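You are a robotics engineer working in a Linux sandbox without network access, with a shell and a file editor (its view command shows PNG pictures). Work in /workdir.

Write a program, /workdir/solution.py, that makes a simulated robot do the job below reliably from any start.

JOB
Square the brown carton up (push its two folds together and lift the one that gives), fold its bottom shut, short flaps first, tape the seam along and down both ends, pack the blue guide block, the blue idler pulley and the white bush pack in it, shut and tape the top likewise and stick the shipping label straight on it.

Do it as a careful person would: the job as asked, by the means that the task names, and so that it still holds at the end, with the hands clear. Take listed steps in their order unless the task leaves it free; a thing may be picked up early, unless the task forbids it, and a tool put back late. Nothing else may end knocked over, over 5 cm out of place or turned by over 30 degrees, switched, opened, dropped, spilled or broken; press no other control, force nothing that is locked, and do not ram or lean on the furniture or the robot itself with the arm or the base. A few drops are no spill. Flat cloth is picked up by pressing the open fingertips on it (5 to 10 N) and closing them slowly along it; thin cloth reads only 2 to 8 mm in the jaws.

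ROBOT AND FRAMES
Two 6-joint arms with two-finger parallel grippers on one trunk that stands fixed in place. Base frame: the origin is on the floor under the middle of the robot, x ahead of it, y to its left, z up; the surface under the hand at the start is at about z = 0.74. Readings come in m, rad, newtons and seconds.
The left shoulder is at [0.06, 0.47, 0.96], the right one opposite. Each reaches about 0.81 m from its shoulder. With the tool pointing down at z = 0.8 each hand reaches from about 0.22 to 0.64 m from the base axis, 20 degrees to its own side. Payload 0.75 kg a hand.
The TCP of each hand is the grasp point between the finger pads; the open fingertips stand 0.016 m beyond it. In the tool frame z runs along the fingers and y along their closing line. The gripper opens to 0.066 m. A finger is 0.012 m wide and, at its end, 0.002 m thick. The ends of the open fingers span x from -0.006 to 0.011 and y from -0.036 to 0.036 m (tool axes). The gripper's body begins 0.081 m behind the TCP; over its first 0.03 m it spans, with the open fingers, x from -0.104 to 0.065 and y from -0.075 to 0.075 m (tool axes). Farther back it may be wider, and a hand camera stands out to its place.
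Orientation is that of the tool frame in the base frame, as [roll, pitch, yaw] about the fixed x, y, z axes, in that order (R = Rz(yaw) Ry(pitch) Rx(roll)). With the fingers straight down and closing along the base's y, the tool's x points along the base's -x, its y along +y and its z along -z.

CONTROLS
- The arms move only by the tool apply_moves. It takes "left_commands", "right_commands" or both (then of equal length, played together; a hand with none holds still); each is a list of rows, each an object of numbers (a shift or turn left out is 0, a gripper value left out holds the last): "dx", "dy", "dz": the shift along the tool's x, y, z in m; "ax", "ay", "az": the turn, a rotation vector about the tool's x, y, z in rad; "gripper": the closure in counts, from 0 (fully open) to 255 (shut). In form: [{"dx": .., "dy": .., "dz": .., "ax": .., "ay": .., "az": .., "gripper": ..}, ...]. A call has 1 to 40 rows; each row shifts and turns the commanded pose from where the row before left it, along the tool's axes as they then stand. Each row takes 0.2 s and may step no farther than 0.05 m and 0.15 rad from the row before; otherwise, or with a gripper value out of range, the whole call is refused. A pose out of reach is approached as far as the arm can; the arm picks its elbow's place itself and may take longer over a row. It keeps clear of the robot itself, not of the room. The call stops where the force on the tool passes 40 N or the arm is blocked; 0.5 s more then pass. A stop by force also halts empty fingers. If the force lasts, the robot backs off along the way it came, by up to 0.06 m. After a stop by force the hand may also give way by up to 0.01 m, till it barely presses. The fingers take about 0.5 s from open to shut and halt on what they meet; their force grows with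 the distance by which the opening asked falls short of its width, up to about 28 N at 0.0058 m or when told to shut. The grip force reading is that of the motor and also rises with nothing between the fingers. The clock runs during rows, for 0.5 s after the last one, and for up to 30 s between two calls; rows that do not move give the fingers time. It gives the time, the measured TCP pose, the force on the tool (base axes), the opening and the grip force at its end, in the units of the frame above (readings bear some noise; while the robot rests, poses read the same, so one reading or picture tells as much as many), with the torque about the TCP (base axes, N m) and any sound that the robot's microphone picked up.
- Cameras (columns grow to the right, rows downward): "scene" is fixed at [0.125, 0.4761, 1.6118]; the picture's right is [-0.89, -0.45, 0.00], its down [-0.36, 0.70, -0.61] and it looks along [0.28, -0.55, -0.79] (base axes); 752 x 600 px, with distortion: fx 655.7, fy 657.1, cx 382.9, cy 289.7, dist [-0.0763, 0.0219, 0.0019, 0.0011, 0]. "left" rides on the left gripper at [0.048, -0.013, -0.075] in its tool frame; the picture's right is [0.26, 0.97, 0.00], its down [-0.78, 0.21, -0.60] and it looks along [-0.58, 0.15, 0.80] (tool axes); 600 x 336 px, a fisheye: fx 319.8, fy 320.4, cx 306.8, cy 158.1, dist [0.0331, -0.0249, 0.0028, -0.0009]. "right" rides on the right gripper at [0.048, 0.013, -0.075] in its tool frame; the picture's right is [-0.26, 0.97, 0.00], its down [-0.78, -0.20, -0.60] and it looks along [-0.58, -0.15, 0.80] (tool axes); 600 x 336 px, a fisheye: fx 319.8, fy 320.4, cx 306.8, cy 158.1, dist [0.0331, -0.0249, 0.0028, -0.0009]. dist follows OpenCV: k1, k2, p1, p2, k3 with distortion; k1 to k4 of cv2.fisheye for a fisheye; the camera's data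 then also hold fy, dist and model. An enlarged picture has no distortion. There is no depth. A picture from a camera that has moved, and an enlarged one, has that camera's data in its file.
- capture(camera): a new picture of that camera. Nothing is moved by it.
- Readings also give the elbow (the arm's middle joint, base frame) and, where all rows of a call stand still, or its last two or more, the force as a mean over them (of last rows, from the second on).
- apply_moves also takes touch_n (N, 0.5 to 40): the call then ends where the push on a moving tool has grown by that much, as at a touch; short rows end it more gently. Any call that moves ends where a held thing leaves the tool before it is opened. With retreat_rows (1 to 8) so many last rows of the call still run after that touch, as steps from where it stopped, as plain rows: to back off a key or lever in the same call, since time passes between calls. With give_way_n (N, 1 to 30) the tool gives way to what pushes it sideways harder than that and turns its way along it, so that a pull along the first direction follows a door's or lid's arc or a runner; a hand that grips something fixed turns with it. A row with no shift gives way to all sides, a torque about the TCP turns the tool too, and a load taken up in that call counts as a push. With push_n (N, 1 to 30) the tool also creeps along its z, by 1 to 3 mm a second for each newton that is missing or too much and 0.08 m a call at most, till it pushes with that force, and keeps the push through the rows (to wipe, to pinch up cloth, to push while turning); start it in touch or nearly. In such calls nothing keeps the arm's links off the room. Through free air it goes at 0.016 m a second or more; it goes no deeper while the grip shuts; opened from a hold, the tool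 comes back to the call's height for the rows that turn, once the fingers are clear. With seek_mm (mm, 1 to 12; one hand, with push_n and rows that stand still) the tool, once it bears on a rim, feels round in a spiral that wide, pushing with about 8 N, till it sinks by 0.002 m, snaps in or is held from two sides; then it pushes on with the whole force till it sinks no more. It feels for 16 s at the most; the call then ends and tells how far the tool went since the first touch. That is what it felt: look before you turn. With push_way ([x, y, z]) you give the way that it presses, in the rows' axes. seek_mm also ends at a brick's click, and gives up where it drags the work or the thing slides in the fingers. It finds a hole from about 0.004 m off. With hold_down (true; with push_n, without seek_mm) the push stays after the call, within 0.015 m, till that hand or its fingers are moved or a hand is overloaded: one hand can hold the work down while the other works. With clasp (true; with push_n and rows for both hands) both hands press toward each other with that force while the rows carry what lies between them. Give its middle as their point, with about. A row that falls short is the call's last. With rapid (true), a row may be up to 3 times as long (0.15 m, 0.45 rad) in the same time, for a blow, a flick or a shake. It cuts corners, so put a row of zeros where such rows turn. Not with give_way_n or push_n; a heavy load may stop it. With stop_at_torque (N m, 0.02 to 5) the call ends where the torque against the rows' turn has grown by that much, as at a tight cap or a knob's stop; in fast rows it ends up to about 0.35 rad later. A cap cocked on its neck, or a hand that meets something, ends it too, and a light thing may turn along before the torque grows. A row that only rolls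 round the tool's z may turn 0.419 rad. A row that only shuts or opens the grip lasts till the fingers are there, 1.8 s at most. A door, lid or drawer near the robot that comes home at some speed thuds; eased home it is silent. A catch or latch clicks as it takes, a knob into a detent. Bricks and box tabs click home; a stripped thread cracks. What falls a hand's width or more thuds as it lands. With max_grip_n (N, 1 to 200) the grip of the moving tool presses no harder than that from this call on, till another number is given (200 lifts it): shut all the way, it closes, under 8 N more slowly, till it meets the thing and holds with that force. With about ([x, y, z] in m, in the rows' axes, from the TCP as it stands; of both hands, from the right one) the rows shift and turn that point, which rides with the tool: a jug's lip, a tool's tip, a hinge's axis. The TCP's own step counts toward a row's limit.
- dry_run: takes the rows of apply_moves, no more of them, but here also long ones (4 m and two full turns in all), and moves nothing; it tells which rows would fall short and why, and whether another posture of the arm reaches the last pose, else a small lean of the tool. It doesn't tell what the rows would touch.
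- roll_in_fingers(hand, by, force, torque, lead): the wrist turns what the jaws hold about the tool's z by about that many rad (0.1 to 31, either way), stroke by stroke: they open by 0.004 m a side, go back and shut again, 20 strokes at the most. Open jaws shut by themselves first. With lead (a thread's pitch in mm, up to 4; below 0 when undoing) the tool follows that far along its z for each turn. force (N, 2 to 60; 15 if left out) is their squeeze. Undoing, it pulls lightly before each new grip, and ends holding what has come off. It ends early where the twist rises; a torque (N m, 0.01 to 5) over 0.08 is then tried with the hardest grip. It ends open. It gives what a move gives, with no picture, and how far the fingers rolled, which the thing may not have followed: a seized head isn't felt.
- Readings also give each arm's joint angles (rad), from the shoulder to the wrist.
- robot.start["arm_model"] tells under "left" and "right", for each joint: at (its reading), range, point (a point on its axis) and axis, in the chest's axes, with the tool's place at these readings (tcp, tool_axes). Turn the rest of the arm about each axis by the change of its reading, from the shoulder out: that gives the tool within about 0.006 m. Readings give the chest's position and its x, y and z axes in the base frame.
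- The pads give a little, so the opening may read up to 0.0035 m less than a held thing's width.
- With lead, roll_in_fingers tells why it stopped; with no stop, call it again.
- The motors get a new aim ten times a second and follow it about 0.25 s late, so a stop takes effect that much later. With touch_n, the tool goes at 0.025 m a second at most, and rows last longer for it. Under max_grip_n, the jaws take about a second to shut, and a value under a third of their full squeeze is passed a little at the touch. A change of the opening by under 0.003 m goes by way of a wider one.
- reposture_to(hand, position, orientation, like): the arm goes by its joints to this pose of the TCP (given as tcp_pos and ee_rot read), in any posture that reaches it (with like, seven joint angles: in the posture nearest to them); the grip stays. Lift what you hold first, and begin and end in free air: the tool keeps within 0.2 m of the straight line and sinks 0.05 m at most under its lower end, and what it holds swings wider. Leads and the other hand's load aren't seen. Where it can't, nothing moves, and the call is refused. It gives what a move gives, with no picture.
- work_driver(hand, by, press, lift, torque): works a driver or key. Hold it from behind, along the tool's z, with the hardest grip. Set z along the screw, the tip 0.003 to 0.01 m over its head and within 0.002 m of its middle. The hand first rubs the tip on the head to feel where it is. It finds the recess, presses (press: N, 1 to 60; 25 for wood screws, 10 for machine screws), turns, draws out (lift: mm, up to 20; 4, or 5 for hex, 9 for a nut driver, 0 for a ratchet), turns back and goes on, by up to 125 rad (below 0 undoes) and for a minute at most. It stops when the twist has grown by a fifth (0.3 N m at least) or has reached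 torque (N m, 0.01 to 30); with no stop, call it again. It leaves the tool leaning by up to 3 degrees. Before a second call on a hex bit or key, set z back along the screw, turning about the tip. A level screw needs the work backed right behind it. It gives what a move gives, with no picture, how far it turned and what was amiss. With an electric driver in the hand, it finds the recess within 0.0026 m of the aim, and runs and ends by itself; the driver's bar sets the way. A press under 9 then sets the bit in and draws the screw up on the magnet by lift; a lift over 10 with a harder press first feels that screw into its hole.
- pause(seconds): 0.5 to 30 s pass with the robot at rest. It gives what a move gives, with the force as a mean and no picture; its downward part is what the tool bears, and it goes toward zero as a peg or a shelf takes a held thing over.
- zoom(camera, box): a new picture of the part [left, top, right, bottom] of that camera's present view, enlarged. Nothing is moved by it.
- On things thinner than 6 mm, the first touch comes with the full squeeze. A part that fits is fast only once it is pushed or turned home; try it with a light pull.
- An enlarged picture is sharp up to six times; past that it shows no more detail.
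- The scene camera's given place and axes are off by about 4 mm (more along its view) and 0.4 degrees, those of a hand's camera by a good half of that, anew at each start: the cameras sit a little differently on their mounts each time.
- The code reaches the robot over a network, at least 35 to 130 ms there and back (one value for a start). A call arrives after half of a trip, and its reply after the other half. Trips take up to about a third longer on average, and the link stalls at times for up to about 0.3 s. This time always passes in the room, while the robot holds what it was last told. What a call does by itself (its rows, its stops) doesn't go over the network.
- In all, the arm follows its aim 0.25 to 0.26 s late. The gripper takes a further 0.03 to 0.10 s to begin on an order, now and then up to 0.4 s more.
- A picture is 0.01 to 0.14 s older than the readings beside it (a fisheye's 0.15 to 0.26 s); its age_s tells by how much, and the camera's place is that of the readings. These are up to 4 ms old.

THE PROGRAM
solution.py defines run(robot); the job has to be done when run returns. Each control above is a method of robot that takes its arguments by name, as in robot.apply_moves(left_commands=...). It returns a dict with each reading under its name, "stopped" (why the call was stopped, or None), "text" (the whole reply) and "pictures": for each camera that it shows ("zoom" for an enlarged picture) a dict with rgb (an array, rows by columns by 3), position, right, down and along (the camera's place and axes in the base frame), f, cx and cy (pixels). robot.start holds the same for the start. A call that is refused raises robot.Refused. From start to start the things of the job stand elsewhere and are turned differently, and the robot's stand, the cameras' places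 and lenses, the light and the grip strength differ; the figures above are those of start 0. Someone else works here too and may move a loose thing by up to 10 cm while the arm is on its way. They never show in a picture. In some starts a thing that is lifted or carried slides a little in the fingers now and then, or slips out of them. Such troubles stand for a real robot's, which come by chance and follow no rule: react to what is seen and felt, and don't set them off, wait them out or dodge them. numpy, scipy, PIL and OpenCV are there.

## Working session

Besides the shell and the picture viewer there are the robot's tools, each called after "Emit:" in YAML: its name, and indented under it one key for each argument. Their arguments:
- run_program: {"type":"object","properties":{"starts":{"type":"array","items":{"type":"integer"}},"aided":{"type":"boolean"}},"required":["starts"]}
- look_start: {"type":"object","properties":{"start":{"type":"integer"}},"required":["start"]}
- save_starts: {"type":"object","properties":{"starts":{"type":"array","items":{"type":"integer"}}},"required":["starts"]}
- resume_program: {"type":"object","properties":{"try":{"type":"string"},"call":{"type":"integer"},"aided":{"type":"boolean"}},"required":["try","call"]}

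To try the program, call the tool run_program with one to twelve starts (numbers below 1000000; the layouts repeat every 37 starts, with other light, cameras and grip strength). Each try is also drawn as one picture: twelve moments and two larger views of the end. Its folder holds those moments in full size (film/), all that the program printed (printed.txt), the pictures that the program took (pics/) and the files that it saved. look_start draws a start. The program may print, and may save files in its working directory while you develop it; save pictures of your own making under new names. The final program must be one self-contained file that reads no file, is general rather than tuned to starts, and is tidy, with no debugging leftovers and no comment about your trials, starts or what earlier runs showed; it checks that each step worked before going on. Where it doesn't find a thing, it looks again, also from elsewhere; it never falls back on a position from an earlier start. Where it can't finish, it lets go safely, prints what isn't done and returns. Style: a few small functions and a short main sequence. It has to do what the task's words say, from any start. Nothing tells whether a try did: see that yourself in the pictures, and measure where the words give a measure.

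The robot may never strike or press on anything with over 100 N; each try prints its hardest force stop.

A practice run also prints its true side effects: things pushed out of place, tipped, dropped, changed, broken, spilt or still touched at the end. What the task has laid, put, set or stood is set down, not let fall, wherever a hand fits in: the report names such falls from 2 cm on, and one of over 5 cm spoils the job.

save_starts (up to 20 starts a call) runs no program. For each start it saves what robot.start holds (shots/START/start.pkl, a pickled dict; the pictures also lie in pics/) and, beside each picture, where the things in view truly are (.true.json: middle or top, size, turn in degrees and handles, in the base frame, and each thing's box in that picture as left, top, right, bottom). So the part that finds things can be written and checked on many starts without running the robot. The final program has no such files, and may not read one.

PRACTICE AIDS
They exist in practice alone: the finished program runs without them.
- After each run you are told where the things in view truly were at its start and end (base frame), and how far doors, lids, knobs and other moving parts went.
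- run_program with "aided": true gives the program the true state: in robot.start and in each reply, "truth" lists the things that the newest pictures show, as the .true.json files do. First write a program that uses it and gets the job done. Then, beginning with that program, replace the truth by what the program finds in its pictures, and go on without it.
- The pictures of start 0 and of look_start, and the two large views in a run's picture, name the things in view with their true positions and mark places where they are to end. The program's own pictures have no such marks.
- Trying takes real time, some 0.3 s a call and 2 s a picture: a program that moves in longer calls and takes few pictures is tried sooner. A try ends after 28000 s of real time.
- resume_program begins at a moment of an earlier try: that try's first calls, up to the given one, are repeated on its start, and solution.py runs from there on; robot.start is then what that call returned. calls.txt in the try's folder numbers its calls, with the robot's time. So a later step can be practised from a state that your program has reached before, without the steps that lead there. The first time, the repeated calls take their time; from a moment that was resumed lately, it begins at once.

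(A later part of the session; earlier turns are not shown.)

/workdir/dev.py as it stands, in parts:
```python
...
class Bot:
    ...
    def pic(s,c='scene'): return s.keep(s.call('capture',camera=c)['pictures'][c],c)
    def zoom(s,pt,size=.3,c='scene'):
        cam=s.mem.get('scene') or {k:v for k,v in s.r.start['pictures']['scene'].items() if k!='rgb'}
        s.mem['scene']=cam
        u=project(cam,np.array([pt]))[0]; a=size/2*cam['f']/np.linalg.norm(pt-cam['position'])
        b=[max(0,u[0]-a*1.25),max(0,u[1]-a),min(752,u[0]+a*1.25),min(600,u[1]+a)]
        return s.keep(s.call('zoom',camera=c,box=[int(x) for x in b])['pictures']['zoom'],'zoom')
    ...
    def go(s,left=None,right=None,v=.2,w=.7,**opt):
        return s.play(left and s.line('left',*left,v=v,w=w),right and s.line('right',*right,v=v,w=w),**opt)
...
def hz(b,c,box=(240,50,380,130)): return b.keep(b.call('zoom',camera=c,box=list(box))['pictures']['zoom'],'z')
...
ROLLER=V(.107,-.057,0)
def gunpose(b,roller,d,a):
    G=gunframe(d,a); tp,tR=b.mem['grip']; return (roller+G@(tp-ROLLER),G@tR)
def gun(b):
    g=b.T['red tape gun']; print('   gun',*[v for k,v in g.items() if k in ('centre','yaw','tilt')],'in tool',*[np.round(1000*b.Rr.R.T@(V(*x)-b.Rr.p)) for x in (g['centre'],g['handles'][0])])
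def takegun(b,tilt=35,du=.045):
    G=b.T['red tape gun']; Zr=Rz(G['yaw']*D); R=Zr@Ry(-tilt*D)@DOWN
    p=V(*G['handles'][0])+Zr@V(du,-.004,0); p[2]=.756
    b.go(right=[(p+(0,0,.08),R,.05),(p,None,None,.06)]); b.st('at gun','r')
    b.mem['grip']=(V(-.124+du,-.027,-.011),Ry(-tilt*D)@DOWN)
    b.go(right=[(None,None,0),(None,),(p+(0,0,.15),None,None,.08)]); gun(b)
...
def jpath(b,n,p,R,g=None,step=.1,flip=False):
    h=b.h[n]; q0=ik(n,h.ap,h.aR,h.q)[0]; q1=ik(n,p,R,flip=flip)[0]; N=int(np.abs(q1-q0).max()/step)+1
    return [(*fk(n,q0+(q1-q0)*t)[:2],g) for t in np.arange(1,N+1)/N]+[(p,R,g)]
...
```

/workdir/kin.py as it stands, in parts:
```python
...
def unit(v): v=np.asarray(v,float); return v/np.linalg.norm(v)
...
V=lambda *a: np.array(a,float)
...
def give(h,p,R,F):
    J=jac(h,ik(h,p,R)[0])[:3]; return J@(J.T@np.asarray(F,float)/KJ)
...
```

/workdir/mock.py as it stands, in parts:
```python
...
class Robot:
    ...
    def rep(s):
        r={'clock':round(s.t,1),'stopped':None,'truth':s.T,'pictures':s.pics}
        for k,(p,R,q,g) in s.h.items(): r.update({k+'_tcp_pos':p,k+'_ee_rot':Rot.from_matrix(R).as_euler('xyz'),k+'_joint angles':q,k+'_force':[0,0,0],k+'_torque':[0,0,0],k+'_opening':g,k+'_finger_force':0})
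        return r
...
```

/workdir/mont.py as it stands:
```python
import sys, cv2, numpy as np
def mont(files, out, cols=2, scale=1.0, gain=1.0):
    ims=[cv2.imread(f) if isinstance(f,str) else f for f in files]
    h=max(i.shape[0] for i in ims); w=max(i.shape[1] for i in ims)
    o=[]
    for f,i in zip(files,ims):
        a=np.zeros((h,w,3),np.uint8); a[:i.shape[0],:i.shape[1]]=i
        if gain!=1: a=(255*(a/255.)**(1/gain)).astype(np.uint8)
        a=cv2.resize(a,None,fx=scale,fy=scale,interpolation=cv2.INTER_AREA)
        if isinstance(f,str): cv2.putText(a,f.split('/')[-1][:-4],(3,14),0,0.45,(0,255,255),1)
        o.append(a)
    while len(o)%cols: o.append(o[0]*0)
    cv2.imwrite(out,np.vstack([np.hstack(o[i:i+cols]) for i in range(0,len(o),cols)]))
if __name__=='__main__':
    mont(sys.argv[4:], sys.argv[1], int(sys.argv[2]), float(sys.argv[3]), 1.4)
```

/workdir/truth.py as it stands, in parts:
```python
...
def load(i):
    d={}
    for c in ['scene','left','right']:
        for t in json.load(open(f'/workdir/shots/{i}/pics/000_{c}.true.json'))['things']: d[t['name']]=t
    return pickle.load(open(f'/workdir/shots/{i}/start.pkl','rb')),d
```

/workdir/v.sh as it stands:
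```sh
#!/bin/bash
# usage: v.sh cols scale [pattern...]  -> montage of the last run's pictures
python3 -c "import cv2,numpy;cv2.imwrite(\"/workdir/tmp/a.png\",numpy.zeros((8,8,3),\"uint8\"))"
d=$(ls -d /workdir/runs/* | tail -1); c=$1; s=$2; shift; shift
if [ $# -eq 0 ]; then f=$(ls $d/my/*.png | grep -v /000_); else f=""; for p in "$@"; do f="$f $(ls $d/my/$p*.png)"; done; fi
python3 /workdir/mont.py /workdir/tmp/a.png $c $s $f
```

Emit:
resume_program:
  try: "038_start14"
  call: 133
  aided: true

```text
start 14: the program crashed; ended at 258 s after 2 calls; force stops 0; side effects: carton back bottom is still touched; carton front bottom is still touched; picture: runs/039_start14/film.png
truly, at the start (base frame, m): brown carton middle [0.42, -0.065, 0.742], turned -90.0 degrees; blue guide block middle [0.345, 0.125, 0.754], turned -87.0 degrees; brown carton inside top [0.375, -0.065, 0.828], turned -90.0 degrees; blue idler pulley middle [0.286, 0.278, 0.753], turned -169.0 degrees; white bush pack middle [0.446, 0.267, 0.755], turned -21.0 degrees; shipping label middle [0.535, 0.17, 0.815], turned -90.0 degrees; brown carton left bottom flap middle [0.33, -0.03, 0.749], turned to 0.0 degrees (shut 90.0, open 0.0); brown carton front bottom flap middle [0.326, -0.065, 0.742], turned to 0.0 degrees (shut 90.0, open 0.0); brown carton left wall middle [0.42, -0.03, 0.749], turned to 2.0 degrees (shut 90.0, open 0.0); brown carton back bottom flap middle [0.326, -0.235, 0.752], turned to 0.0 degrees (shut 90.0, open 0.0); label feeder middle [0.561, 0.17, 0.777], turned -90.0 degrees; brown carton back wall middle [0.42, -0.235, 0.752], turned to 178.0 degrees (shut 90.0, open 0.0); brown carton left top flap middle [0.51, -0.03, 0.749], turned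 to 0.0 degrees (shut 90.0, open 0.0); brown carton front top flap middle [0.514, -0.065, 0.742], turned to 0.0 degrees (shut 90.0, open 0.0); brown carton back top flap middle [0.514, -0.235, 0.752], turned to 0.0 degrees (shut 90.0, open 0.0)
truly, at the end (base frame, m): brown carton middle [0.334, -0.195, 0.876], turned -44.0 degrees; blue guide block middle [0.345, 0.125, 0.754], turned -87.0 degrees; brown carton inside top [0.394, -0.132, 0.921], turned -44.0 degrees; blue idler pulley middle [0.286, 0.278, 0.753], turned -169.0 degrees; white bush pack middle [0.446, 0.267, 0.755], turned -21.0 degrees; shipping label middle [0.535, 0.17, 0.815], turned -90.0 degrees; brown carton left bottom flap middle [0.338, -0.081, 0.923], turned to 90.0 degrees (shut 90.0, open 0.0); brown carton left wall middle [0.308, -0.05, 0.876], turned to 87.7 degrees (shut 90.0, open 0.0); brown carton front bottom flap middle [0.364, -0.164, 0.933], turned to 82.6 degrees (shut 90.0, open 0.0); brown carton back bottom flap middle [0.429, -0.105, 0.928], turned to 88.9 degrees (shut 90.0, open 0.0); brown carton back wall middle [0.459, -0.074, 0.876], turned to 92.3 degrees (shut 90.0, open 0.0); brown carton right bottom flap middle [0.454, -0.188, 0.923], turned to 90.0 degrees (shut 90.0, open 0.0); brown carton left top flap middle [0.308, -0.05, 0.787], turned to -0.0 degrees (shut 90.0, open 0.0); brown carton back top flap middle [0.458, -0.074, 0.783], turned to 0.7 degrees (shut 90.0, open 0.0); brown carton right wall middle [0.485, -0.218, 0.876], turned to 87.7 degrees (shut 90.0, open 0.0); brown carton right top flap middle [0.484, -0.219, 0.787], turned to -0.0 degrees (shut 90.0, open 0.0)
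truly, parts that move: brown carton left bottom flap turns from 90 (shut) to 0 (open) degrees: 0 at the start, 0 to 90 on the way, 90 at the end; brown carton front bottom flap turns from 90 (shut) to 0 (open) degrees: 0 at the start, 0 to 85 on the way, 82.6 at the end; brown carton left wall turns from 90 (shut) to 0 (open) degrees: 2 at the start, 2 to 87.7 on the way, 87.7 at the end; brown carton back bottom flap turns from 90 (shut) to 0 (open) degrees: 0 at the start, 0 to 90.3 on the way, 88.9 at the end; brown carton back wall turns from 90 (shut) to 0 (open) degrees: 178 at the start, 92.3 to 178 on the way, 92.3 at the end; brown carton left top flap turns from 90 (shut) to 0 (open) degrees: 0 at the start, 0 to 0 on the way, -0 at the end; brown carton front top flap turns from 90 (shut) to 0 (open) degrees: 0 at the start, 0 to 0 on the way, 0 at the end; brown carton back top flap turns from 90 (shut) to 0 (open) degrees: 0 at the start, 0 to 0.7 on the way, 0.7 at the end
  ! call 135 stopped in row 12 (right hand): the held thing left the tool; the commanded pose is now the measured one {}
[135] near t=258.3 | r [ 0.605 -0.436  1.067] e[0 0 0] f[4 0 0] o0.0 || C[0.334, -0.195, 0.876] y-44 t90 bb=89 bt=0 fb=82 lb=90 lw=87 rb=90 rw=87
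   gun [0.605, -0.52, 1.018] -34.0 82 in tool [-82.  43. -31.] [-18. -13. -76.]
Traceback (most recent call last):
  File "solution.py", line 10, in run
    b.go(right=jpath(b,'right',*G(-.17,.02,125),step=.06)); st('near'); b.zoom(top-d*.13,.4)
                                                            ~~^^^^^^^^
  File "solution.py", line 9, in st
    b.st(t,'r'); gun(b); assert b.Rr.open>.01
                                ^^^^^^^^^^^^^
AssertionError
```

```bash
cd /workdir && ./v.sh 3 .8
```

```text
ls: cannot access '/workdir/runs/039_start14/my/*.png': No such file or directory
Traceback (most recent call last):
  File "/workdir/mont.py", line 15, in <module>
    mont(sys.argv[4:], sys.argv[1], int(sys.argv[2]), float(sys.argv[3]), 1.4)
    ~~~~^^^^^^^^^^^^^^^^^^^^^^^^^^^^^^^^^^^^^^^^^^^^^^^^^^^^^^^^^^^^^^^^^^^^^^
  File "/workdir/mont.py", line 4, in mont
    h=max(i.shape[0] for i in ims); w=max(i.shape[1] for i in ims)
ValueError: max() iterable argument is empty
```

View /workdir/tmp/a.png

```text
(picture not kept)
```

```bash
cd /workdir && for r in runs/0[012]*; do n=$(grep -c "in tool" $r/printed.txt); if [ $n -gt 0 ]; then echo $r $n; grep "in tool" $r/printed.txt | sed 's/.*in tool//' | uniq | head -7; fi; done; python3 - <<'E'
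import pickle,numpy as np
np.set_printoptions(precision=3,suppress=True)
st=pickle.load(open('runs/039_start14/state.pkl','rb'))
for n in (133,134,135):
    p,R,q,f,t,o=st[n]['meas']['right']; g=st[n]['T']['red tape gun']
    print(n,p,'grav',-R[2],q,f,t,o,[np.round(1000*R.T@(np.array(x)-p)) for x in (g['centre'],g['handles'][0])])
E
ls runs/039_start14/film; python3 mont.py tmp/a.png 2 .8 $(ls runs/039_start14/film/* | tail -3 | head -2)
```

```text
runs/020_start14 11
 [-41.  26.  24.] [ 29.   1. -34.]
 [-40.  16.  26.] [ 31.  -4. -33.]
 [-39.  17.  25.] [ 33.  -4. -35.]
 [-38.  17.  26.] [ 33.  -4. -35.]
 [-37.  17.  26.] [ 33.  -4. -35.]
 [-37.  18.  26.] [ 34.  -4. -35.]
 [-36.  19.  24.] [ 35.  -5. -34.]
runs/021_start14 6
 [-35.  21.  22.] [ 37.  -6. -33.]
 [-34.  25.  20.] [ 40.  -8. -32.]
 [-46.   7.  10.] [ 42.   4. -26.]
 [-46.   7.   9.] [ 43.   6. -24.]
 [-38.  25.  15.] [ 41.  -1. -30.]
 [-39.  26.  15.] [ 41.  -0. -29.]
runs/024_start14 2
 [ 503.    3. -323.] [ 548.   85. -344.]
 [ 561.    5. -254.] [ 605.   87. -276.]
runs/026_start14 1
 [-38.  25.  22.] [ 36.   5. -34.]
runs/027_start14 2
 [-44.  27.  22.] [ 29.   3. -33.]
 [-46.  19.  23.] [ 30.  -2. -31.]
133 [ 0.387 -0.684  0.967] grav [ 0.562 -0.045  0.826] [-0.838 -0.01   0.     2.026  0.667  0.946 -1.372] [ 0.   0.6 -6.5] [-0.18  0.2  -0.06] 0.0217 [array([-37.,  24.,  23.]), array([ 36.,   4., -34.])]
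134 [ 0.577 -0.504  1.048] grav [-0.636 -0.459  0.62 ] [-0.353  0.297  0.     1.468  0.923  1.157  1.025] [-4.5  1.8 -6. ] [ 0.01  0.16 -0.03] 0.0217 [array([-34.,  15.,  24.]), array([ 42.,  -1., -33.])]
135 [ 0.605 -0.436  1.067] grav [-0.832 -0.042  0.553] [-0.227  0.382  0.     1.318  0.993  1.203  1.607] [ 4.2 -0.4  0.3] [0.07 0.04 0.06] 0.0 [array([-82.,  43., -31.]), array([-18., -13., -76.])]
00_239s.png
01_239s.png
02_239s.png
03_255s.png
04_255s.png
05_255s.png
06_255s.png
07_255s.png
08_255s.png
09_258s.png
10_258s.png
11_258s.png
```

View /workdir/tmp/a.png

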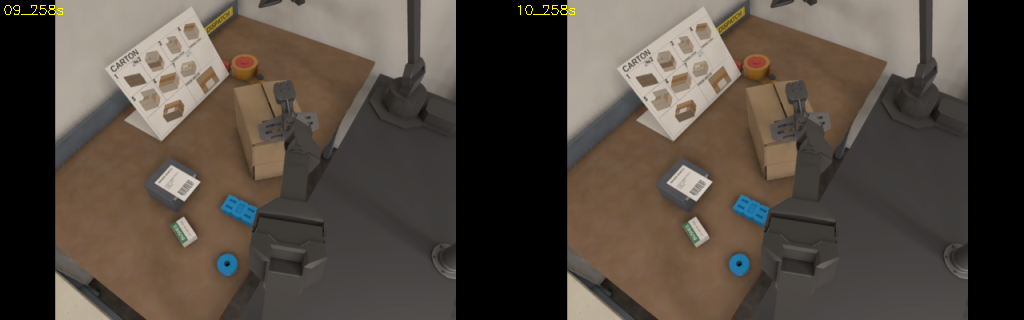

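```bash
cd /workdir && cat > solution.py <<'E'
import sys; sys.path.insert(0,'/workdir')
from dev import *
def run(robot):
    b=Bot(robot,('037_start14',130))
    for h in (b.L,b.Rr): h.ap,h.aR=h.p.copy(),h.R.copy()
    top=V(.393,-.133,.9285); d=V(-.722,.692,0); e=np.cross(Z,d)
    def G(s,z,a,F=(0,0)):
        p,R=gunpose(b,top+d*s+Z*z,d,a); return (p+give('right',p,R,d*F[0]+Z*(F[1]+4.4)),R)
    def st(t):
        b.st(t,'r'); gun(b); assert b.Rr.open>.01 or hasattr(type(robot),'mock')
    print(robot.start['text'][:300])
    b.go(left=[(b.L.ap+give('left',b.L.p,b.L.R,-11*Z),)],right=[(None,None,.05)]); b.st()
    takegun(b); b.go(right=[(b.Rr.ap+Z*.08,)])
    b.go(right=jpath(b,'right',*G(-.17,.02,125),step=.08)); st('near'); b.zoom(top-d*.13+Z*.05,.4)
    b.go(right=[G(-.17,-.045,125),G(-.134,-.045,125)],v=.06); st('at')
    b.go(right=[G(-.134,-.045,125,(7,0))],v=.03); st('press'); b.zoom(top-d*.13,.3); b.pic('right')
    b.go(right=[G(-.134,0,125,(7,0))],v=.03); st('up')
    b.go(right=[G(-.131,.009,120,(5,-5)),G(-.122,.0125,115,(0,-7))],v=.03); st('edge')
    b.go(right=[G(-.06,.0125,90,(0,-7))],v=.03); st('top'); b.zoom(top-d*.1,.3); b.pic('right'); b.pic('left')
E
python3 mock.py 037_start14 130; sed -i "s/'stopped':None,/'stopped':None,'text':'',/" mock.py; python3 mock.py 037_start14 130
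```

```text
[11]KeyError('text')
mock ok
```

Emit:
resume_program:
  try: "037_start14"
  call: 130
  aided: true

```text
start 14: the program ran to its end; ended at 278 s after 17 calls; force stops 0; side effects: carton back bottom is still touched; carton front bottom is still touched; tape gun is still touched; picture: runs/040_start14/film.png
truly, at the start (base frame, m): brown carton middle [0.42, -0.065, 0.742], turned -90.0 degrees; blue guide block middle [0.345, 0.125, 0.754], turned -87.0 degrees; brown carton inside top [0.375, -0.065, 0.828], turned -90.0 degrees; blue idler pulley middle [0.286, 0.278, 0.753], turned -169.0 degrees; white bush pack middle [0.446, 0.267, 0.755], turned -21.0 degrees; shipping label middle [0.535, 0.17, 0.815], turned -90.0 degrees; brown carton left bottom flap middle [0.33, -0.03, 0.749], turned to 0.0 degrees (shut 90.0, open 0.0); brown carton front bottom flap middle [0.326, -0.065, 0.742], turned to 0.0 degrees (shut 90.0, open 0.0); brown carton left wall middle [0.42, -0.03, 0.749], turned to 2.0 degrees (shut 90.0, open 0.0); brown carton back bottom flap middle [0.326, -0.235, 0.752], turned to 0.0 degrees (shut 90.0, open 0.0); label feeder middle [0.561, 0.17, 0.777], turned -90.0 degrees; brown carton back wall middle [0.42, -0.235, 0.752], turned to 178.0 degrees (shut 90.0, open 0.0); brown carton left top flap middle [0.51, -0.03, 0.749], turned to 0.0 degrees (shut 90.0, open 0.0); brown carton front top flap middle [0.514, -0.065, 0.742], turned to 0.0 degrees (shut 90.0, open 0.0); brown carton back top flap middle [0.514, -0.235, 0.752], turned to 0.0 degrees (shut 90.0, open 0.0)
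truly, at the end (base frame, m): brown carton middle [0.335, -0.194, 0.876], turned -44.0 degrees; blue guide block middle [0.345, 0.125, 0.754], turned -87.0 degrees; brown carton inside top [0.395, -0.131, 0.921], turned -44.0 degrees; blue idler pulley middle [0.286, 0.278, 0.753], turned -169.0 degrees; white bush pack middle [0.446, 0.267, 0.755], turned -21.0 degrees; shipping label middle [0.535, 0.17, 0.815], turned -90.0 degrees; brown carton left bottom flap middle [0.339, -0.08, 0.923], turned to 90.1 degrees (shut 90.0, open 0.0); red tape gun middle [0.511, -0.228, 1.062], turned -37.0 degrees; brown carton left wall middle [0.309, -0.049, 0.876], turned to 87.7 degrees (shut 90.0, open 0.0); brown carton front bottom flap middle [0.365, -0.162, 0.929], turned to 87.0 degrees (shut 90.0, open 0.0); brown carton back bottom flap middle [0.43, -0.104, 0.927], turned to 90.3 degrees (shut 90.0, open 0.0); brown carton back wall middle [0.459, -0.073, 0.876], turned to 92.3 degrees (shut 90.0, open 0.0); brown carton left top flap middle [0.309, -0.049, 0.786], turned to -0.0 degrees (shut 90.0, open 0.0); brown carton right bottom flap middle [0.455, -0.186, 0.923], turned to 90.0 degrees (shut 90.0, open 0.0); brown carton back top flap middle [0.458, -0.073, 0.783], turned to 1.6 degrees (shut 90.0, open 0.0); brown carton right wall middle [0.485, -0.217, 0.877], turned to 87.7 degrees (shut 90.0, open 0.0)
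truly, parts that move: brown carton left bottom flap turns from 90 (shut) to 0 (open) degrees: 0 at the start, 0 to 90.1 on the way, 90.1 at the end; brown carton front bottom flap turns from 90 (shut) to 0 (open) degrees: 0 at the start, 0 to 87 on the way, 87 at the end; brown carton left wall turns from 90 (shut) to 0 (open) degrees: 2 at the start, 2 to 87.7 on the way, 87.7 at the end; brown carton back bottom flap turns from 90 (shut) to 0 (open) degrees: 0 at the start, 0 to 90.3 on the way, 90.3 at the end; brown carton back wall turns from 90 (shut) to 0 (open) degrees: 178 at the start, 92.3 to 178 on the way, 92.3 at the end; brown carton left top flap turns from 90 (shut) to 0 (open) degrees: 0 at the start, 0 to 0 on the way, -0 at the end; brown carton front top flap turns from 90 (shut) to 0 (open) degrees: 0 at the start, 0 to 0.6 on the way, 0.5 at the end; brown carton back top flap turns from 90 (shut) to 0 (open) degrees: 0 at the start, 0 to 1.6 on the way, 1.6 at the end
clock: 243.7
left_tcp_pos: [0.3322, -0.0794, 0.945]
left_ee_rot: [3.14, 0.766, 2.311]
left_force: [-2.4, 2.1, 21.7]
left_torque: [0.27, -0.23, 0.29]
left_opening: 0.0658
left_finger_force: 0.0
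left_joint angles: [1.192, 0.517, 0.0, 1.405, -0.496, 0.545, 0.698]
left_elbow: [0.134, 0.2839, 1.192]
righ
  ! call 131 None {'heard': 'thud'}
[131]  t=245.1 | l [ 0.333 -0.08   0.944] e[ 3 -6 20] f[ 0 -3 29] o65.8 | r [ 0.388 -0.684  0.976] e[ 1 -1  6] f[ 0  0 -2] o49.9 || C[0.334, -0.195, 0.876] y-44 t90 bb=90 bt=0 fb=86 lb=90 lw=87 rb=90 rw=87
[132] at gun t=247.9 | r [ 0.415 -0.765  0.77 ] e[ 7 -7 14] f[-1  2  1] o49.9 || C[0.334, -0.194, 0.876] y-44 t90 bb=90 bt=1 fb=87 lb=90 lw=87 rb=90 rw=87
   gun [0.449, -0.723, 0.895] 15.0 6 in tool [-35.  25.  33.] [ 36.   5. -29.]
[136] near t=263.4 | r [ 0.619 -0.339  1.089] e[ 0 -6 -2] f[-6  0 -6] o21.7 || C[0.335, -0.194, 0.876] y-44 t90 bb=90 bt=1 fb=87 lb=90 lw=87 rb=90 rw=87
   gun [0.614, -0.327, 1.039] 130.0 93 in tool [-35.  17.  33.] [ 37.  -1. -27.]
[138] at t=266.0 | r [ 0.6   -0.316  1.009] e[  7  -7 -17] f[ 7  0 -4] o21.7 || C[0.335, -0.194, 0.876] y-44 t90 bb=90 bt=1 fb=87 lb=90 lw=87 rb=90 rw=87
   gun [0.594, -0.302, 0.961] 131.0 92 in tool [-34.  15.  33.] [ 37.  -2. -27.]
[139] press t=267.6 | r [ 0.597 -0.307  1.008] e[ 13 -22 -17] f[ 8 -3 -4] o21.7 || C[0.335, -0.194, 0.876] y-44 t90 bb=90 bt=1 fb=87 lb=90 lw=87 rb=90 rw=87
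   gun [0.593, -0.295, 0.96] 130.0 93 in tool [-34.  16.  33.] [ 37.  -3. -27.]
[142] up t=270.1 | r [ 0.595 -0.305  1.048] e[ 11 -20 -22] f[ 4 -2 -7] o21.7 || C[0.335, -0.194, 0.876] y-44 t90 bb=90 bt=1 fb=87 ft=0 lb=90 lw=87 rb=90
   gun [0.592, -0.294, 0.999] 130.0 93 in tool [-35.  17.  33.] [ 36.  -2. -27.]
[143] edge t=271.9 | r [ 0.576 -0.293  1.077] e[ 11 -10 -16] f[ 7  0 -4] o21.7 || C[0.335, -0.194, 0.876] y-44 t90 bb=90 bt=1 fb=87 ft=0 lb=90 lw=87 rb=90
   gun [0.577, -0.287, 1.027] 128.0 93 in tool [-34.  16.  33.] [ 37.  -3. -27.]
  ! call 144 None {'heard': 'rip'}
[144] top t=277.4 | r [ 0.488 -0.212  1.105] e[ 23 -24 -17] f[10 -3 -3] o23.5 || C[0.335, -0.194, 0.876] y-44 t90 bb=90 bt=1 fb=87 ft=0 lb=90 lw=87 rb=90
   gun [0.511, -0.228, 1.062] -37.0 92 in tool [-34.  22.  32.] [ 35.  -9. -25.]
```

```bash
cd /workdir && ./v.sh 3 .8
```

```text
(no output)
```

View /workdir/tmp/a.png

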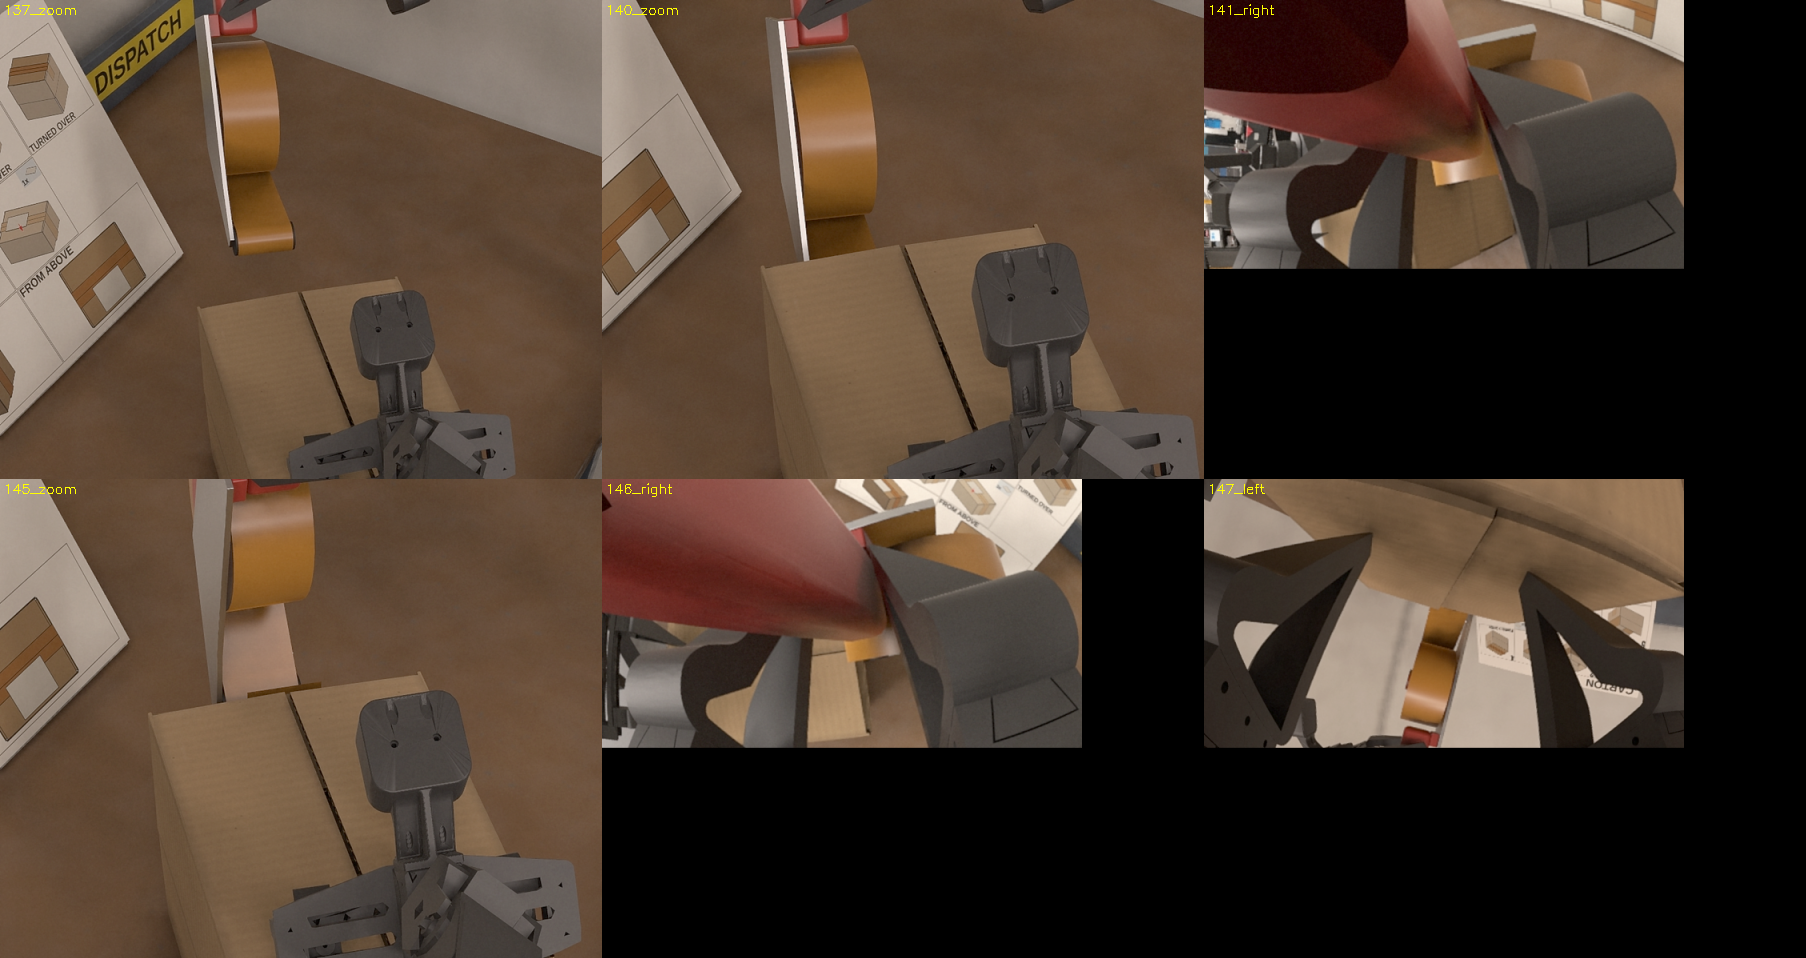

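```bash
cd /workdir
cat >> dev.py <<'E'
def guntrue(b):
    """true gun frame (roll centre, axes)"""
    g=b.T['red tape gun']; c=V(*g['centre']); h=V(*g['handles'][0]); G0=b.Rr.R@b.mem['grip'][1].T
    G=Rot.align_vectors([unit(h-c),G0[:,2]],[unit(V(-.0936,-.018,0)),Z],weights=[100,1])[0].as_matrix()
    return h-G@V(-.124,-.027,0),G
def regrip(b):
    if hasattr(type(b.r),'mock'): return
    o,G=guntrue(b); b.mem['grip']=(G.T@(b.Rr.p-o),G.T@b.Rr.R)
class Seam:
    def __init__(s,b,top,d): s.b,s.top,s.d,s.e=b,top,d,np.cross(Z,d); s.lat=0
    def G(s,x,z,a,F=(0,0)):
        p,R=gunpose(s.b,s.top+s.d*x+Z*z+s.e*s.lat,s.d,a); return (p+give('right',p,R,s.d*F[0]+Z*(F[1]+3)),R)
    def st(s,t):
        b=s.b; o,G=guntrue(b); r=o+G@ROLLER-s.top; M=np.array([s.d,s.e,Z])
        print(f'[{b.n}]',t,'roller',np.round(M@r*1000).astype(int),'a%.0f'%(np.arctan2(-G[2,0],-G[:,0]@s.d)/D),'f',np.round(M@b.Rr.f).astype(int),'o%.1f'%(b.Rr.open*1000),'' if 'red tape gun' in b.fresh else 'STALE',b.T['brown carton']['centre'],[round(b.T[n+' flap']['now']) for n in ('front bottom','back bottom','front top','back top')])
        assert b.Rr.open>.01 or hasattr(type(b.r),'mock')
    def go(s,*keys,v=.04,**k): s.b.go(right=[s.G(*x) for x in keys],v=v,**k); s.st(keys[-1])
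E
cat > solution.py <<'E'
import sys; sys.path.insert(0,'/workdir')
from dev import *
def run(robot):
    b=Bot(robot,('040_start14',137))
    top=V(.394,-.132,.9285); d=V(-.722,.692,0); S=Seam(b,top,d); regrip(b)
    S.go((-.17,-.04,125),v=.08); regrip(b)
    S.go((-.134,-.04,125))
    S.go((-.134,-.04,125,(4,0)))
    for z in (-.03,-.02,-.01,0): S.go((-.134,z,125,(4,0)))
    b.zoom(top-d*.11,.2)
    S.go((-.131,.012,120,(3,0))); S.go((-.122,.018,115,(3,0))); b.zoom(top-d*.11,.2)
    S.go((-.1,.0125,105,(3,-3)))
    S.go((-.06,.0125,90,(3,-3))); b.zoom(top-d*.1,.25); b.pic('right')
    S.go((-.03,.0125,80,(3,-3)))
    S.go((-.03,.04,80)); b.zoom(top-d*.08,.25); b.pic('right');b.pic('left')
E
python3 mock.py 040_start14 137
```

```text
[14]Exception('ik right [ 0.421 -0.141  1.129] [ 0.758 -0.117  0.     1.764 -0.094  0.53   3.07 ] 0.429')
```

Emit:
resume_program:
  try: "040_start14"
  call: 137
  aided: true

```text
start 14: the program crashed; ended at 280 s after 15 calls; force stops 0; side effects: carton back bottom is still touched; carton front bottom is still touched; tape gun is still touched; picture: runs/041_start14/film.png
truly, at the start (base frame, m): brown carton middle [0.42, -0.065, 0.742], turned -90.0 degrees; blue guide block middle [0.345, 0.125, 0.754], turned -87.0 degrees; brown carton inside top [0.375, -0.065, 0.828], turned -90.0 degrees; blue idler pulley middle [0.286, 0.278, 0.753], turned -169.0 degrees; white bush pack middle [0.446, 0.267, 0.755], turned -21.0 degrees; shipping label middle [0.535, 0.17, 0.815], turned -90.0 degrees; brown carton left bottom flap middle [0.33, -0.03, 0.749], turned to 0.0 degrees (shut 90.0, open 0.0); brown carton front bottom flap middle [0.326, -0.065, 0.742], turned to 0.0 degrees (shut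 90.0, open 0.0); brown carton left wall middle [0.42, -0.03, 0.749], turned to 2.0 degrees (shut 90.0, open 0.0); brown carton back bottom flap middle [0.326, -0.235, 0.752], turned to 0.0 degrees (shut 90.0, open 0.0); label feeder middle [0.561, 0.17, 0.777], turned -90.0 degrees; brown carton back wall middle [0.42, -0.235, 0.752], turned to 178.0 degrees (shut 90.0, open 0.0); brown carton left top flap middle [0.51, -0.03, 0.749], turned to 0.0 degrees (shut 90.0, open 0.0); brown carton front top flap middle [0.514, -0.065, 0.742], turned to 0.0 degrees (shut 90.0, open 0.0); brown carton back top flap middle [0.514, -0.235, 0.752], turned to 0.0 degrees (shut 90.0, open 0.0)
truly, at the end (base frame, m): brown carton middle [0.335, -0.194, 0.876], turned -44.0 degrees; blue guide block middle [0.345, 0.125, 0.754], turned -87.0 degrees; brown carton inside top [0.395, -0.131, 0.921], turned -44.0 degrees; blue idler pulley middle [0.286, 0.278, 0.753], turned -169.0 degrees; white bush pack middle [0.446, 0.267, 0.755], turned -21.0 degrees; shipping label middle [0.535, 0.17, 0.815], turned -90.0 degrees; brown carton left bottom flap middle [0.339, -0.08, 0.923], turned to 90.1 degrees (shut 90.0, open 0.0); red tape gun middle [0.498, -0.234, 1.067], turned -53.0 degrees; brown carton left wall middle [0.309, -0.049, 0.876], turned to 87.7 degrees (shut 90.0, open 0.0); brown carton front bottom flap middle [0.365, -0.162, 0.929], turned to 87.0 degrees (shut 90.0, open 0.0); brown carton back bottom flap middle [0.429, -0.104, 0.927], turned to 90.3 degrees (shut 90.0, open 0.0); brown carton back wall middle [0.459, -0.072, 0.876], turned to 92.3 degrees (shut 90.0, open 0.0); brown carton left top flap middle [0.309, -0.049, 0.786], turned to -0.0 degrees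 (shut 90.0, open 0.0); brown carton right bottom flap middle [0.455, -0.186, 0.923], turned to 90.0 degrees (shut 90.0, open 0.0); brown carton back top flap middle [0.458, -0.073, 0.783], turned to 1.6 degrees (shut 90.0, open 0.0); brown carton right wall middle [0.485, -0.217, 0.877], turned to 87.7 degrees (shut 90.0, open 0.0)
truly, parts that move: brown carton left bottom flap turns from 90 (shut) to 0 (open) degrees: 0 at the start, 0 to 90.1 on the way, 90.1 at the end; brown carton front bottom flap turns from 90 (shut) to 0 (open) degrees: 0 at the start, 0 to 87 on the way, 87 at the end; brown carton left wall turns from 90 (shut) to 0 (open) degrees: 2 at the start, 2 to 87.7 on the way, 87.7 at the end; brown carton back bottom flap turns from 90 (shut) to 0 (open) degrees: 0 at the start, 0 to 90.3 on the way, 90.3 at the end; brown carton back wall turns from 90 (shut) to 0 (open) degrees: 178 at the start, 92.3 to 178 on the way, 92.3 at the end; brown carton left top flap turns from 90 (shut) to 0 (open) degrees: 0 at the start, 0 to 0 on the way, -0 at the end; brown carton front top flap turns from 90 (shut) to 0 (open) degrees: 0 at the start, 0 to 0 on the way, 0 at the end; brown carton back top flap turns from 90 (shut) to 0 (open) degrees: 0 at the start, 0 to 1.6 on the way, 1.6 at the end
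[138] (-0.17, -0.04, 125) roller [-180    2  -35] a123 f [ 0  0 -3] o21.7  [0.335, -0.194, 0.876] [87, 90, 2, 2]
[139] (-0.134, -0.04, 125) roller [-148    3  -56] a123 f [-4 -3 -4] o21.7  [0.335, -0.194, 0.876] [87, 90, 2, 2]
[140] (-0.134, -0.04, 125, (4, 0)) roller [-142    0  -56] a123 f [-6 -4 -5] o21.7  [0.335, -0.194, 0.876] [87, 90, 2, 2]
[141] (-0.134, -0.03, 125, (4, 0)) roller [-141    1  -49] a123 f [-2 -1 -6] o21.7  [0.335, -0.194, 0.876] [87, 90, 2, 2]
[142] (-0.134, -0.02, 125, (4, 0)) roller [-143   -1  -42] a123 f [-3 -1 -7] o21.7  [0.335, -0.194, 0.876] [87, 90, 2, 2]
[143] (-0.134, -0.01, 125, (4, 0)) roller [-143   -2  -32] a123 f [-2 -1 -7] o21.7  [0.335, -0.194, 0.876] [87, 90, 2, 2]
[144] (-0.134, 0, 125, (4, 0)) roller [-143    1  -22] a123 f [-2 -1 -7] o21.7  [0.335, -0.194, 0.876] [87, 90, 2, 2]
[146] (-0.131, 0.012, 120, (3, 0)) roller [-143   -1   -5] a117 f [-6 -5 -4] o21.7  [0.335, -0.194, 0.876] [87, 90, 2, 2]
[147] (-0.122, 0.018, 115, (3, 0)) roller [-141    3    1] a112 f [-6 -4 -3] o21.7  [0.335, -0.194, 0.876] [87, 90, 2, 2]
  ! call 149 None {'heard': 'rip'}
[149] (-0.1, 0.0125, 105, (3, -3)) roller [-139    5  -10] a98 f [-8 -4 -3] o22.0  [0.335, -0.194, 0.876] [87, 90, 2, 2]
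[150] (-0.06, 0.0125, 90, (3, -3)) roller [-140   10   -7] a73 f [-10  -6  -3] o23.8  [0.335, -0.194, 0.876] [87, 90, 2, 2]
Traceback (most recent call last):
  File "solution.py", line 14, in run
    S.go((-.03,.0125,80,(3,-3)))
    ~~~~^^^^^^^^^^^^^^^^^^^^^^^^
  File "/workdir/dev.py", line 161, in go
    def go(s,*keys,v=.04,**k): s.b.go(right=[s.G(*x) for x in keys],v=v,**k); s.st(keys[-1])
                               ~~~~~~^^^^^^^^^^^^^^^^^^^^^^^^^^^^^^^^^^^^^^^
  File "/workdir/dev.py", line 82, in go
    return s.play(left and s.line('left',*left,v=v,w=w),right and s.line('right',*right,v=v,w=w),**opt)
           ~~~~~~^^^^^^^^^^^^^^^^^^^^^^^^^^^^^^^^^^^^^^^^^^^^^^^^^^^^^^^^^^^^^^^^^^^^^^^^^^^^^^^^^^^^^^
  File "/workdir/dev.py", line 54, in play
    if margin(q2)<.01 or d>.604: raise Exception(f'ik {n} {p} {q2} {d:.3f}')
                                 ^^^^^^^^^^^^^^^^^^^^^^^^^^^^^^^^^^^^^^^^^^^
Exception: ik right [ 0.419 -0.158  1.128] [ 0.734 -0.132  0.     1.742 -0.074  0.643  3.056] 0.434
```

```bash
cd /workdir && ./v.sh 3 .7
```

```text
(no output)
```

View /workdir/tmp/a.png

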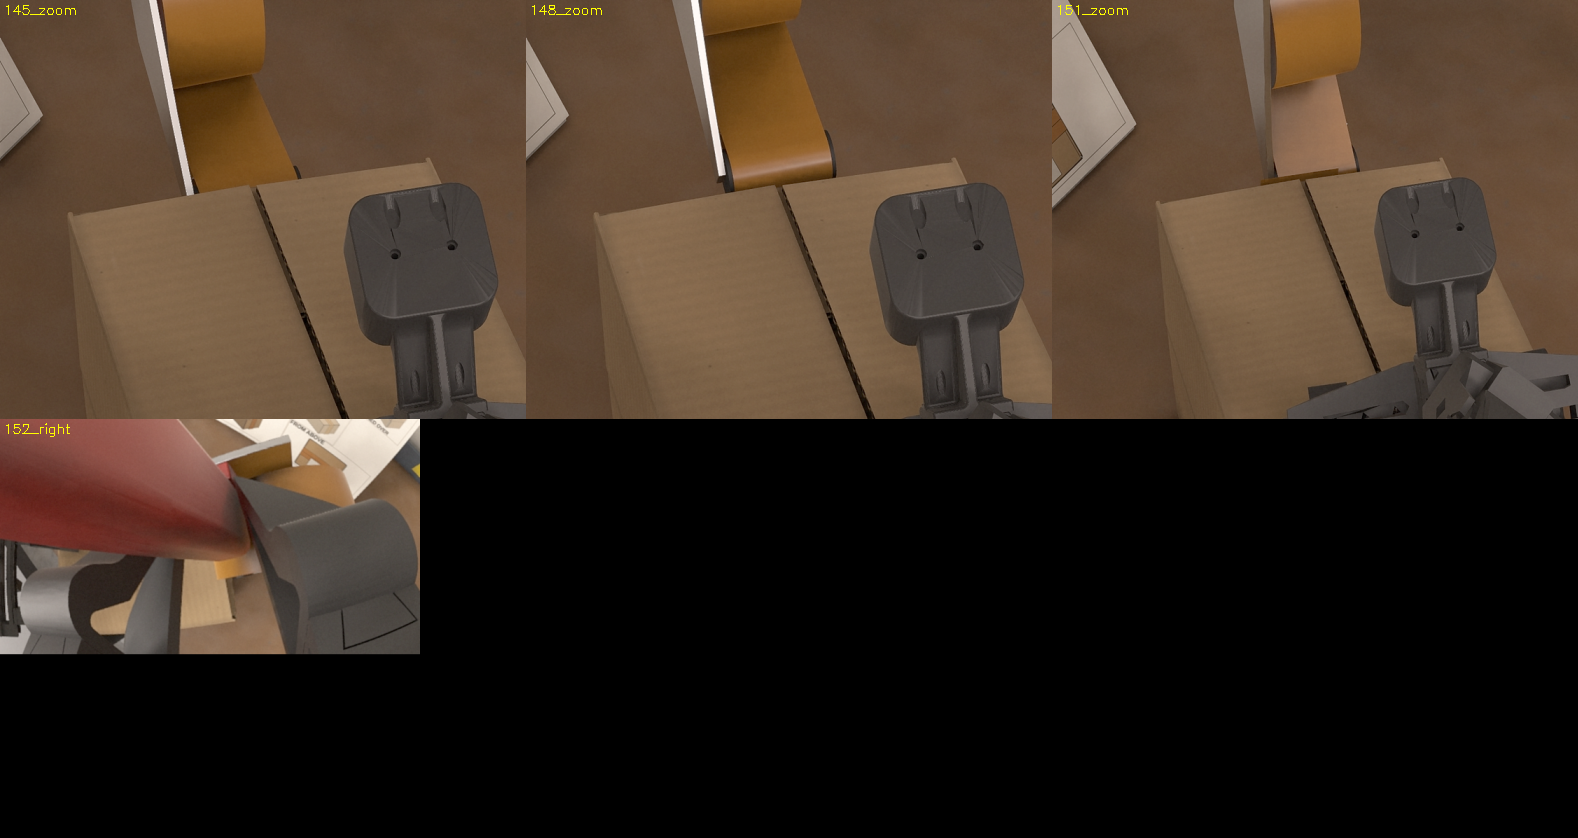

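```bash
cd /workdir && cat > solution.py <<'E'
import sys; sys.path.insert(0,'/workdir')
from dev import *
def run(robot):
    b=Bot(robot,('041_start14',148))
    top=V(.394,-.132,.9285); d=V(-.722,.692,0); S=Seam(b,top,d)
    def look(): b.zoom(top-d*.12,.2); hz(b,'right',(220,170,420,336))
    S.go((-.16,.04,115)); look()
    S.go((-.13,.045,110)); S.go((-.1,.045,105)); look()
    S.go((-.1,.02,105,(0,-3)))
    S.go((-.07,.02,105,(0,-3)))
    S.go((-.04,.02,105,(0,-3)))
    S.go((-.04,.06,105)); look()
    S.go((-.17,.08,115),v=.08); look()
E
python3 mock.py 041_start14 148
```

```text
mock ok
```

Emit:
resume_program:
  try: "041_start14"
  call: 148
  aided: true

```text
start 14: the program ran to its end; ended at 291 s after 16 calls; force stops 0; side effects: carton back bottom is still touched; tape gun is still touched; picture: runs/042_start14/film.png
truly, at the start (base frame, m): brown carton middle [0.42, -0.065, 0.742], turned -90.0 degrees; blue guide block middle [0.345, 0.125, 0.754], turned -87.0 degrees; brown carton inside top [0.375, -0.065, 0.828], turned -90.0 degrees; blue idler pulley middle [0.286, 0.278, 0.753], turned -169.0 degrees; white bush pack middle [0.446, 0.267, 0.755], turned -21.0 degrees; shipping label middle [0.535, 0.17, 0.815], turned -90.0 degrees; brown carton left bottom flap middle [0.33, -0.03, 0.749], turned to 0.0 degrees (shut 90.0, open 0.0); brown carton front bottom flap middle [0.326, -0.065, 0.742], turned to 0.0 degrees (shut 90.0, open 0.0); brown carton left wall middle [0.42, -0.03, 0.749], turned to 2.0 degrees (shut 90.0, open 0.0); brown carton back bottom flap middle [0.326, -0.235, 0.752], turned to 0.0 degrees (shut 90.0, open 0.0); label feeder middle [0.561, 0.17, 0.777], turned -90.0 degrees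; brown carton back wall middle [0.42, -0.235, 0.752], turned to 178.0 degrees (shut 90.0, open 0.0); brown carton left top flap middle [0.51, -0.03, 0.749], turned to 0.0 degrees (shut 90.0, open 0.0); brown carton front top flap middle [0.514, -0.065, 0.742], turned to 0.0 degrees (shut 90.0, open 0.0); brown carton back top flap middle [0.514, -0.235, 0.752], turned to 0.0 degrees (shut 90.0, open 0.0)
truly, at the end (base frame, m): brown carton middle [0.335, -0.194, 0.876], turned -44.0 degrees; blue guide block middle [0.345, 0.125, 0.754], turned -87.0 degrees; brown carton inside top [0.395, -0.131, 0.921], turned -44.0 degrees; blue idler pulley middle [0.286, 0.278, 0.753], turned -169.0 degrees; white bush pack middle [0.446, 0.267, 0.755], turned -21.0 degrees; shipping label middle [0.535, 0.17, 0.815], turned -90.0 degrees; brown carton left bottom flap middle [0.339, -0.08, 0.923], turned to 90.2 degrees (shut 90.0, open 0.0); red tape gun middle [0.595, -0.325, 1.113], turned 141.0 degrees; brown carton left wall middle [0.309, -0.049, 0.876], turned to 87.7 degrees (shut 90.0, open 0.0); brown carton front bottom flap middle [0.365, -0.162, 0.927], turned to 90.0 degrees (shut 90.0, open 0.0); brown carton back bottom flap middle [0.43, -0.104, 0.927], turned to 90.3 degrees (shut 90.0, open 0.0); brown carton back wall middle [0.459, -0.072, 0.876], turned to 92.3 degrees (shut 90.0, open 0.0); brown carton left top flap middle [0.309, -0.049, 0.786], turned to -0.0 degrees (shut 90.0, open 0.0); brown carton right bottom flap middle [0.455, -0.186, 0.923], turned to 90.0 degrees (shut 90.0, open 0.0); brown carton front top flap middle [0.335, -0.193, 0.783], turned to 0.4 degrees (shut 90.0, open 0.0); brown carton back top flap middle [0.459, -0.073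, 0.783], turned to 1.7 degrees (shut 90.0, open 0.0)
truly, parts that move: brown carton left bottom flap turns from 90 (shut) to 0 (open) degrees: 0 at the start, 0 to 90.2 on the way, 90.2 at the end; brown carton front bottom flap turns from 90 (shut) to 0 (open) degrees: 0 at the start, 0 to 90 on the way, 90 at the end; brown carton left wall turns from 90 (shut) to 0 (open) degrees: 2 at the start, 2 to 87.7 on the way, 87.7 at the end; brown carton back bottom flap turns from 90 (shut) to 0 (open) degrees: 0 at the start, 0 to 90.3 on the way, 90.3 at the end; brown carton back wall turns from 90 (shut) to 0 (open) degrees: 178 at the start, 92.3 to 178 on the way, 92.3 at the end; brown carton left top flap turns from 90 (shut) to 0 (open) degrees: 0 at the start, 0 to 0 on the way, -0 at the end; brown carton front top flap turns from 90 (shut) to 0 (open) degrees: 0 at the start, 0 to 0.6 on the way, 0.4 at the end; brown carton back top flap turns from 90 (shut) to 0 (open) degrees: 0 at the start, 0 to 1.7 on the way, 1.7 at the end
[149] (-0.16, 0.04, 115) roller [-171    4   37] a113 f [ 3  4 -7] o21.7  [0.335, -0.194, 0.876] [87, 90, 0, 2]
[152] (-0.13, 0.045, 110) roller [-145    3   31] a108 f [-5 -5 -2] o21.7  [0.335, -0.194, 0.876] [87, 90, 0, 2]
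[153] (-0.1, 0.045, 105) roller [-113    2   31] a103 f [-3 -4 -2] o21.7  [0.335, -0.194, 0.876] [87, 90, 0, 2]
  ! call 156 None {'heard': 'rip'}
[156] (-0.1, 0.02, 105, (0, -3)) roller [-109   -1   15] a104 f [-3 -3  3] o21.7  [0.335, -0.194, 0.876] [90, 90, 0, 2]
  ! call 157 None {'heard': 'rip'}
[157] (-0.07, 0.02, 105, (0, -3)) roller [-79  -1  16] a104 f [-3 -4  4] o21.7  [0.335, -0.194, 0.876] [90, 90, 0, 2]
  ! call 158 None {'heard': 'rip'}
[158] (-0.04, 0.02, 105, (0, -3)) roller [-49  -1  16] a104 f [-3 -4  4] o21.7  [0.335, -0.194, 0.876] [90, 90, 0, 2]
[159] (-0.04, 0.06, 105) roller [-50   6  51] a103 f [ 2  4 -6] o21.7  [0.335, -0.194, 0.876] [90, 90, 0, 2]
  ! call 162 None {'heard': 'snap'}
[162] (-0.17, 0.08, 115) roller [-182    5   77] a113 f [ 5  3 -7] o21.7  [0.335, -0.194, 0.876] [90, 90, 0, 2]
```

```bash
cd /workdir && ./v.sh 4 .6
```

```text
(no output)
```

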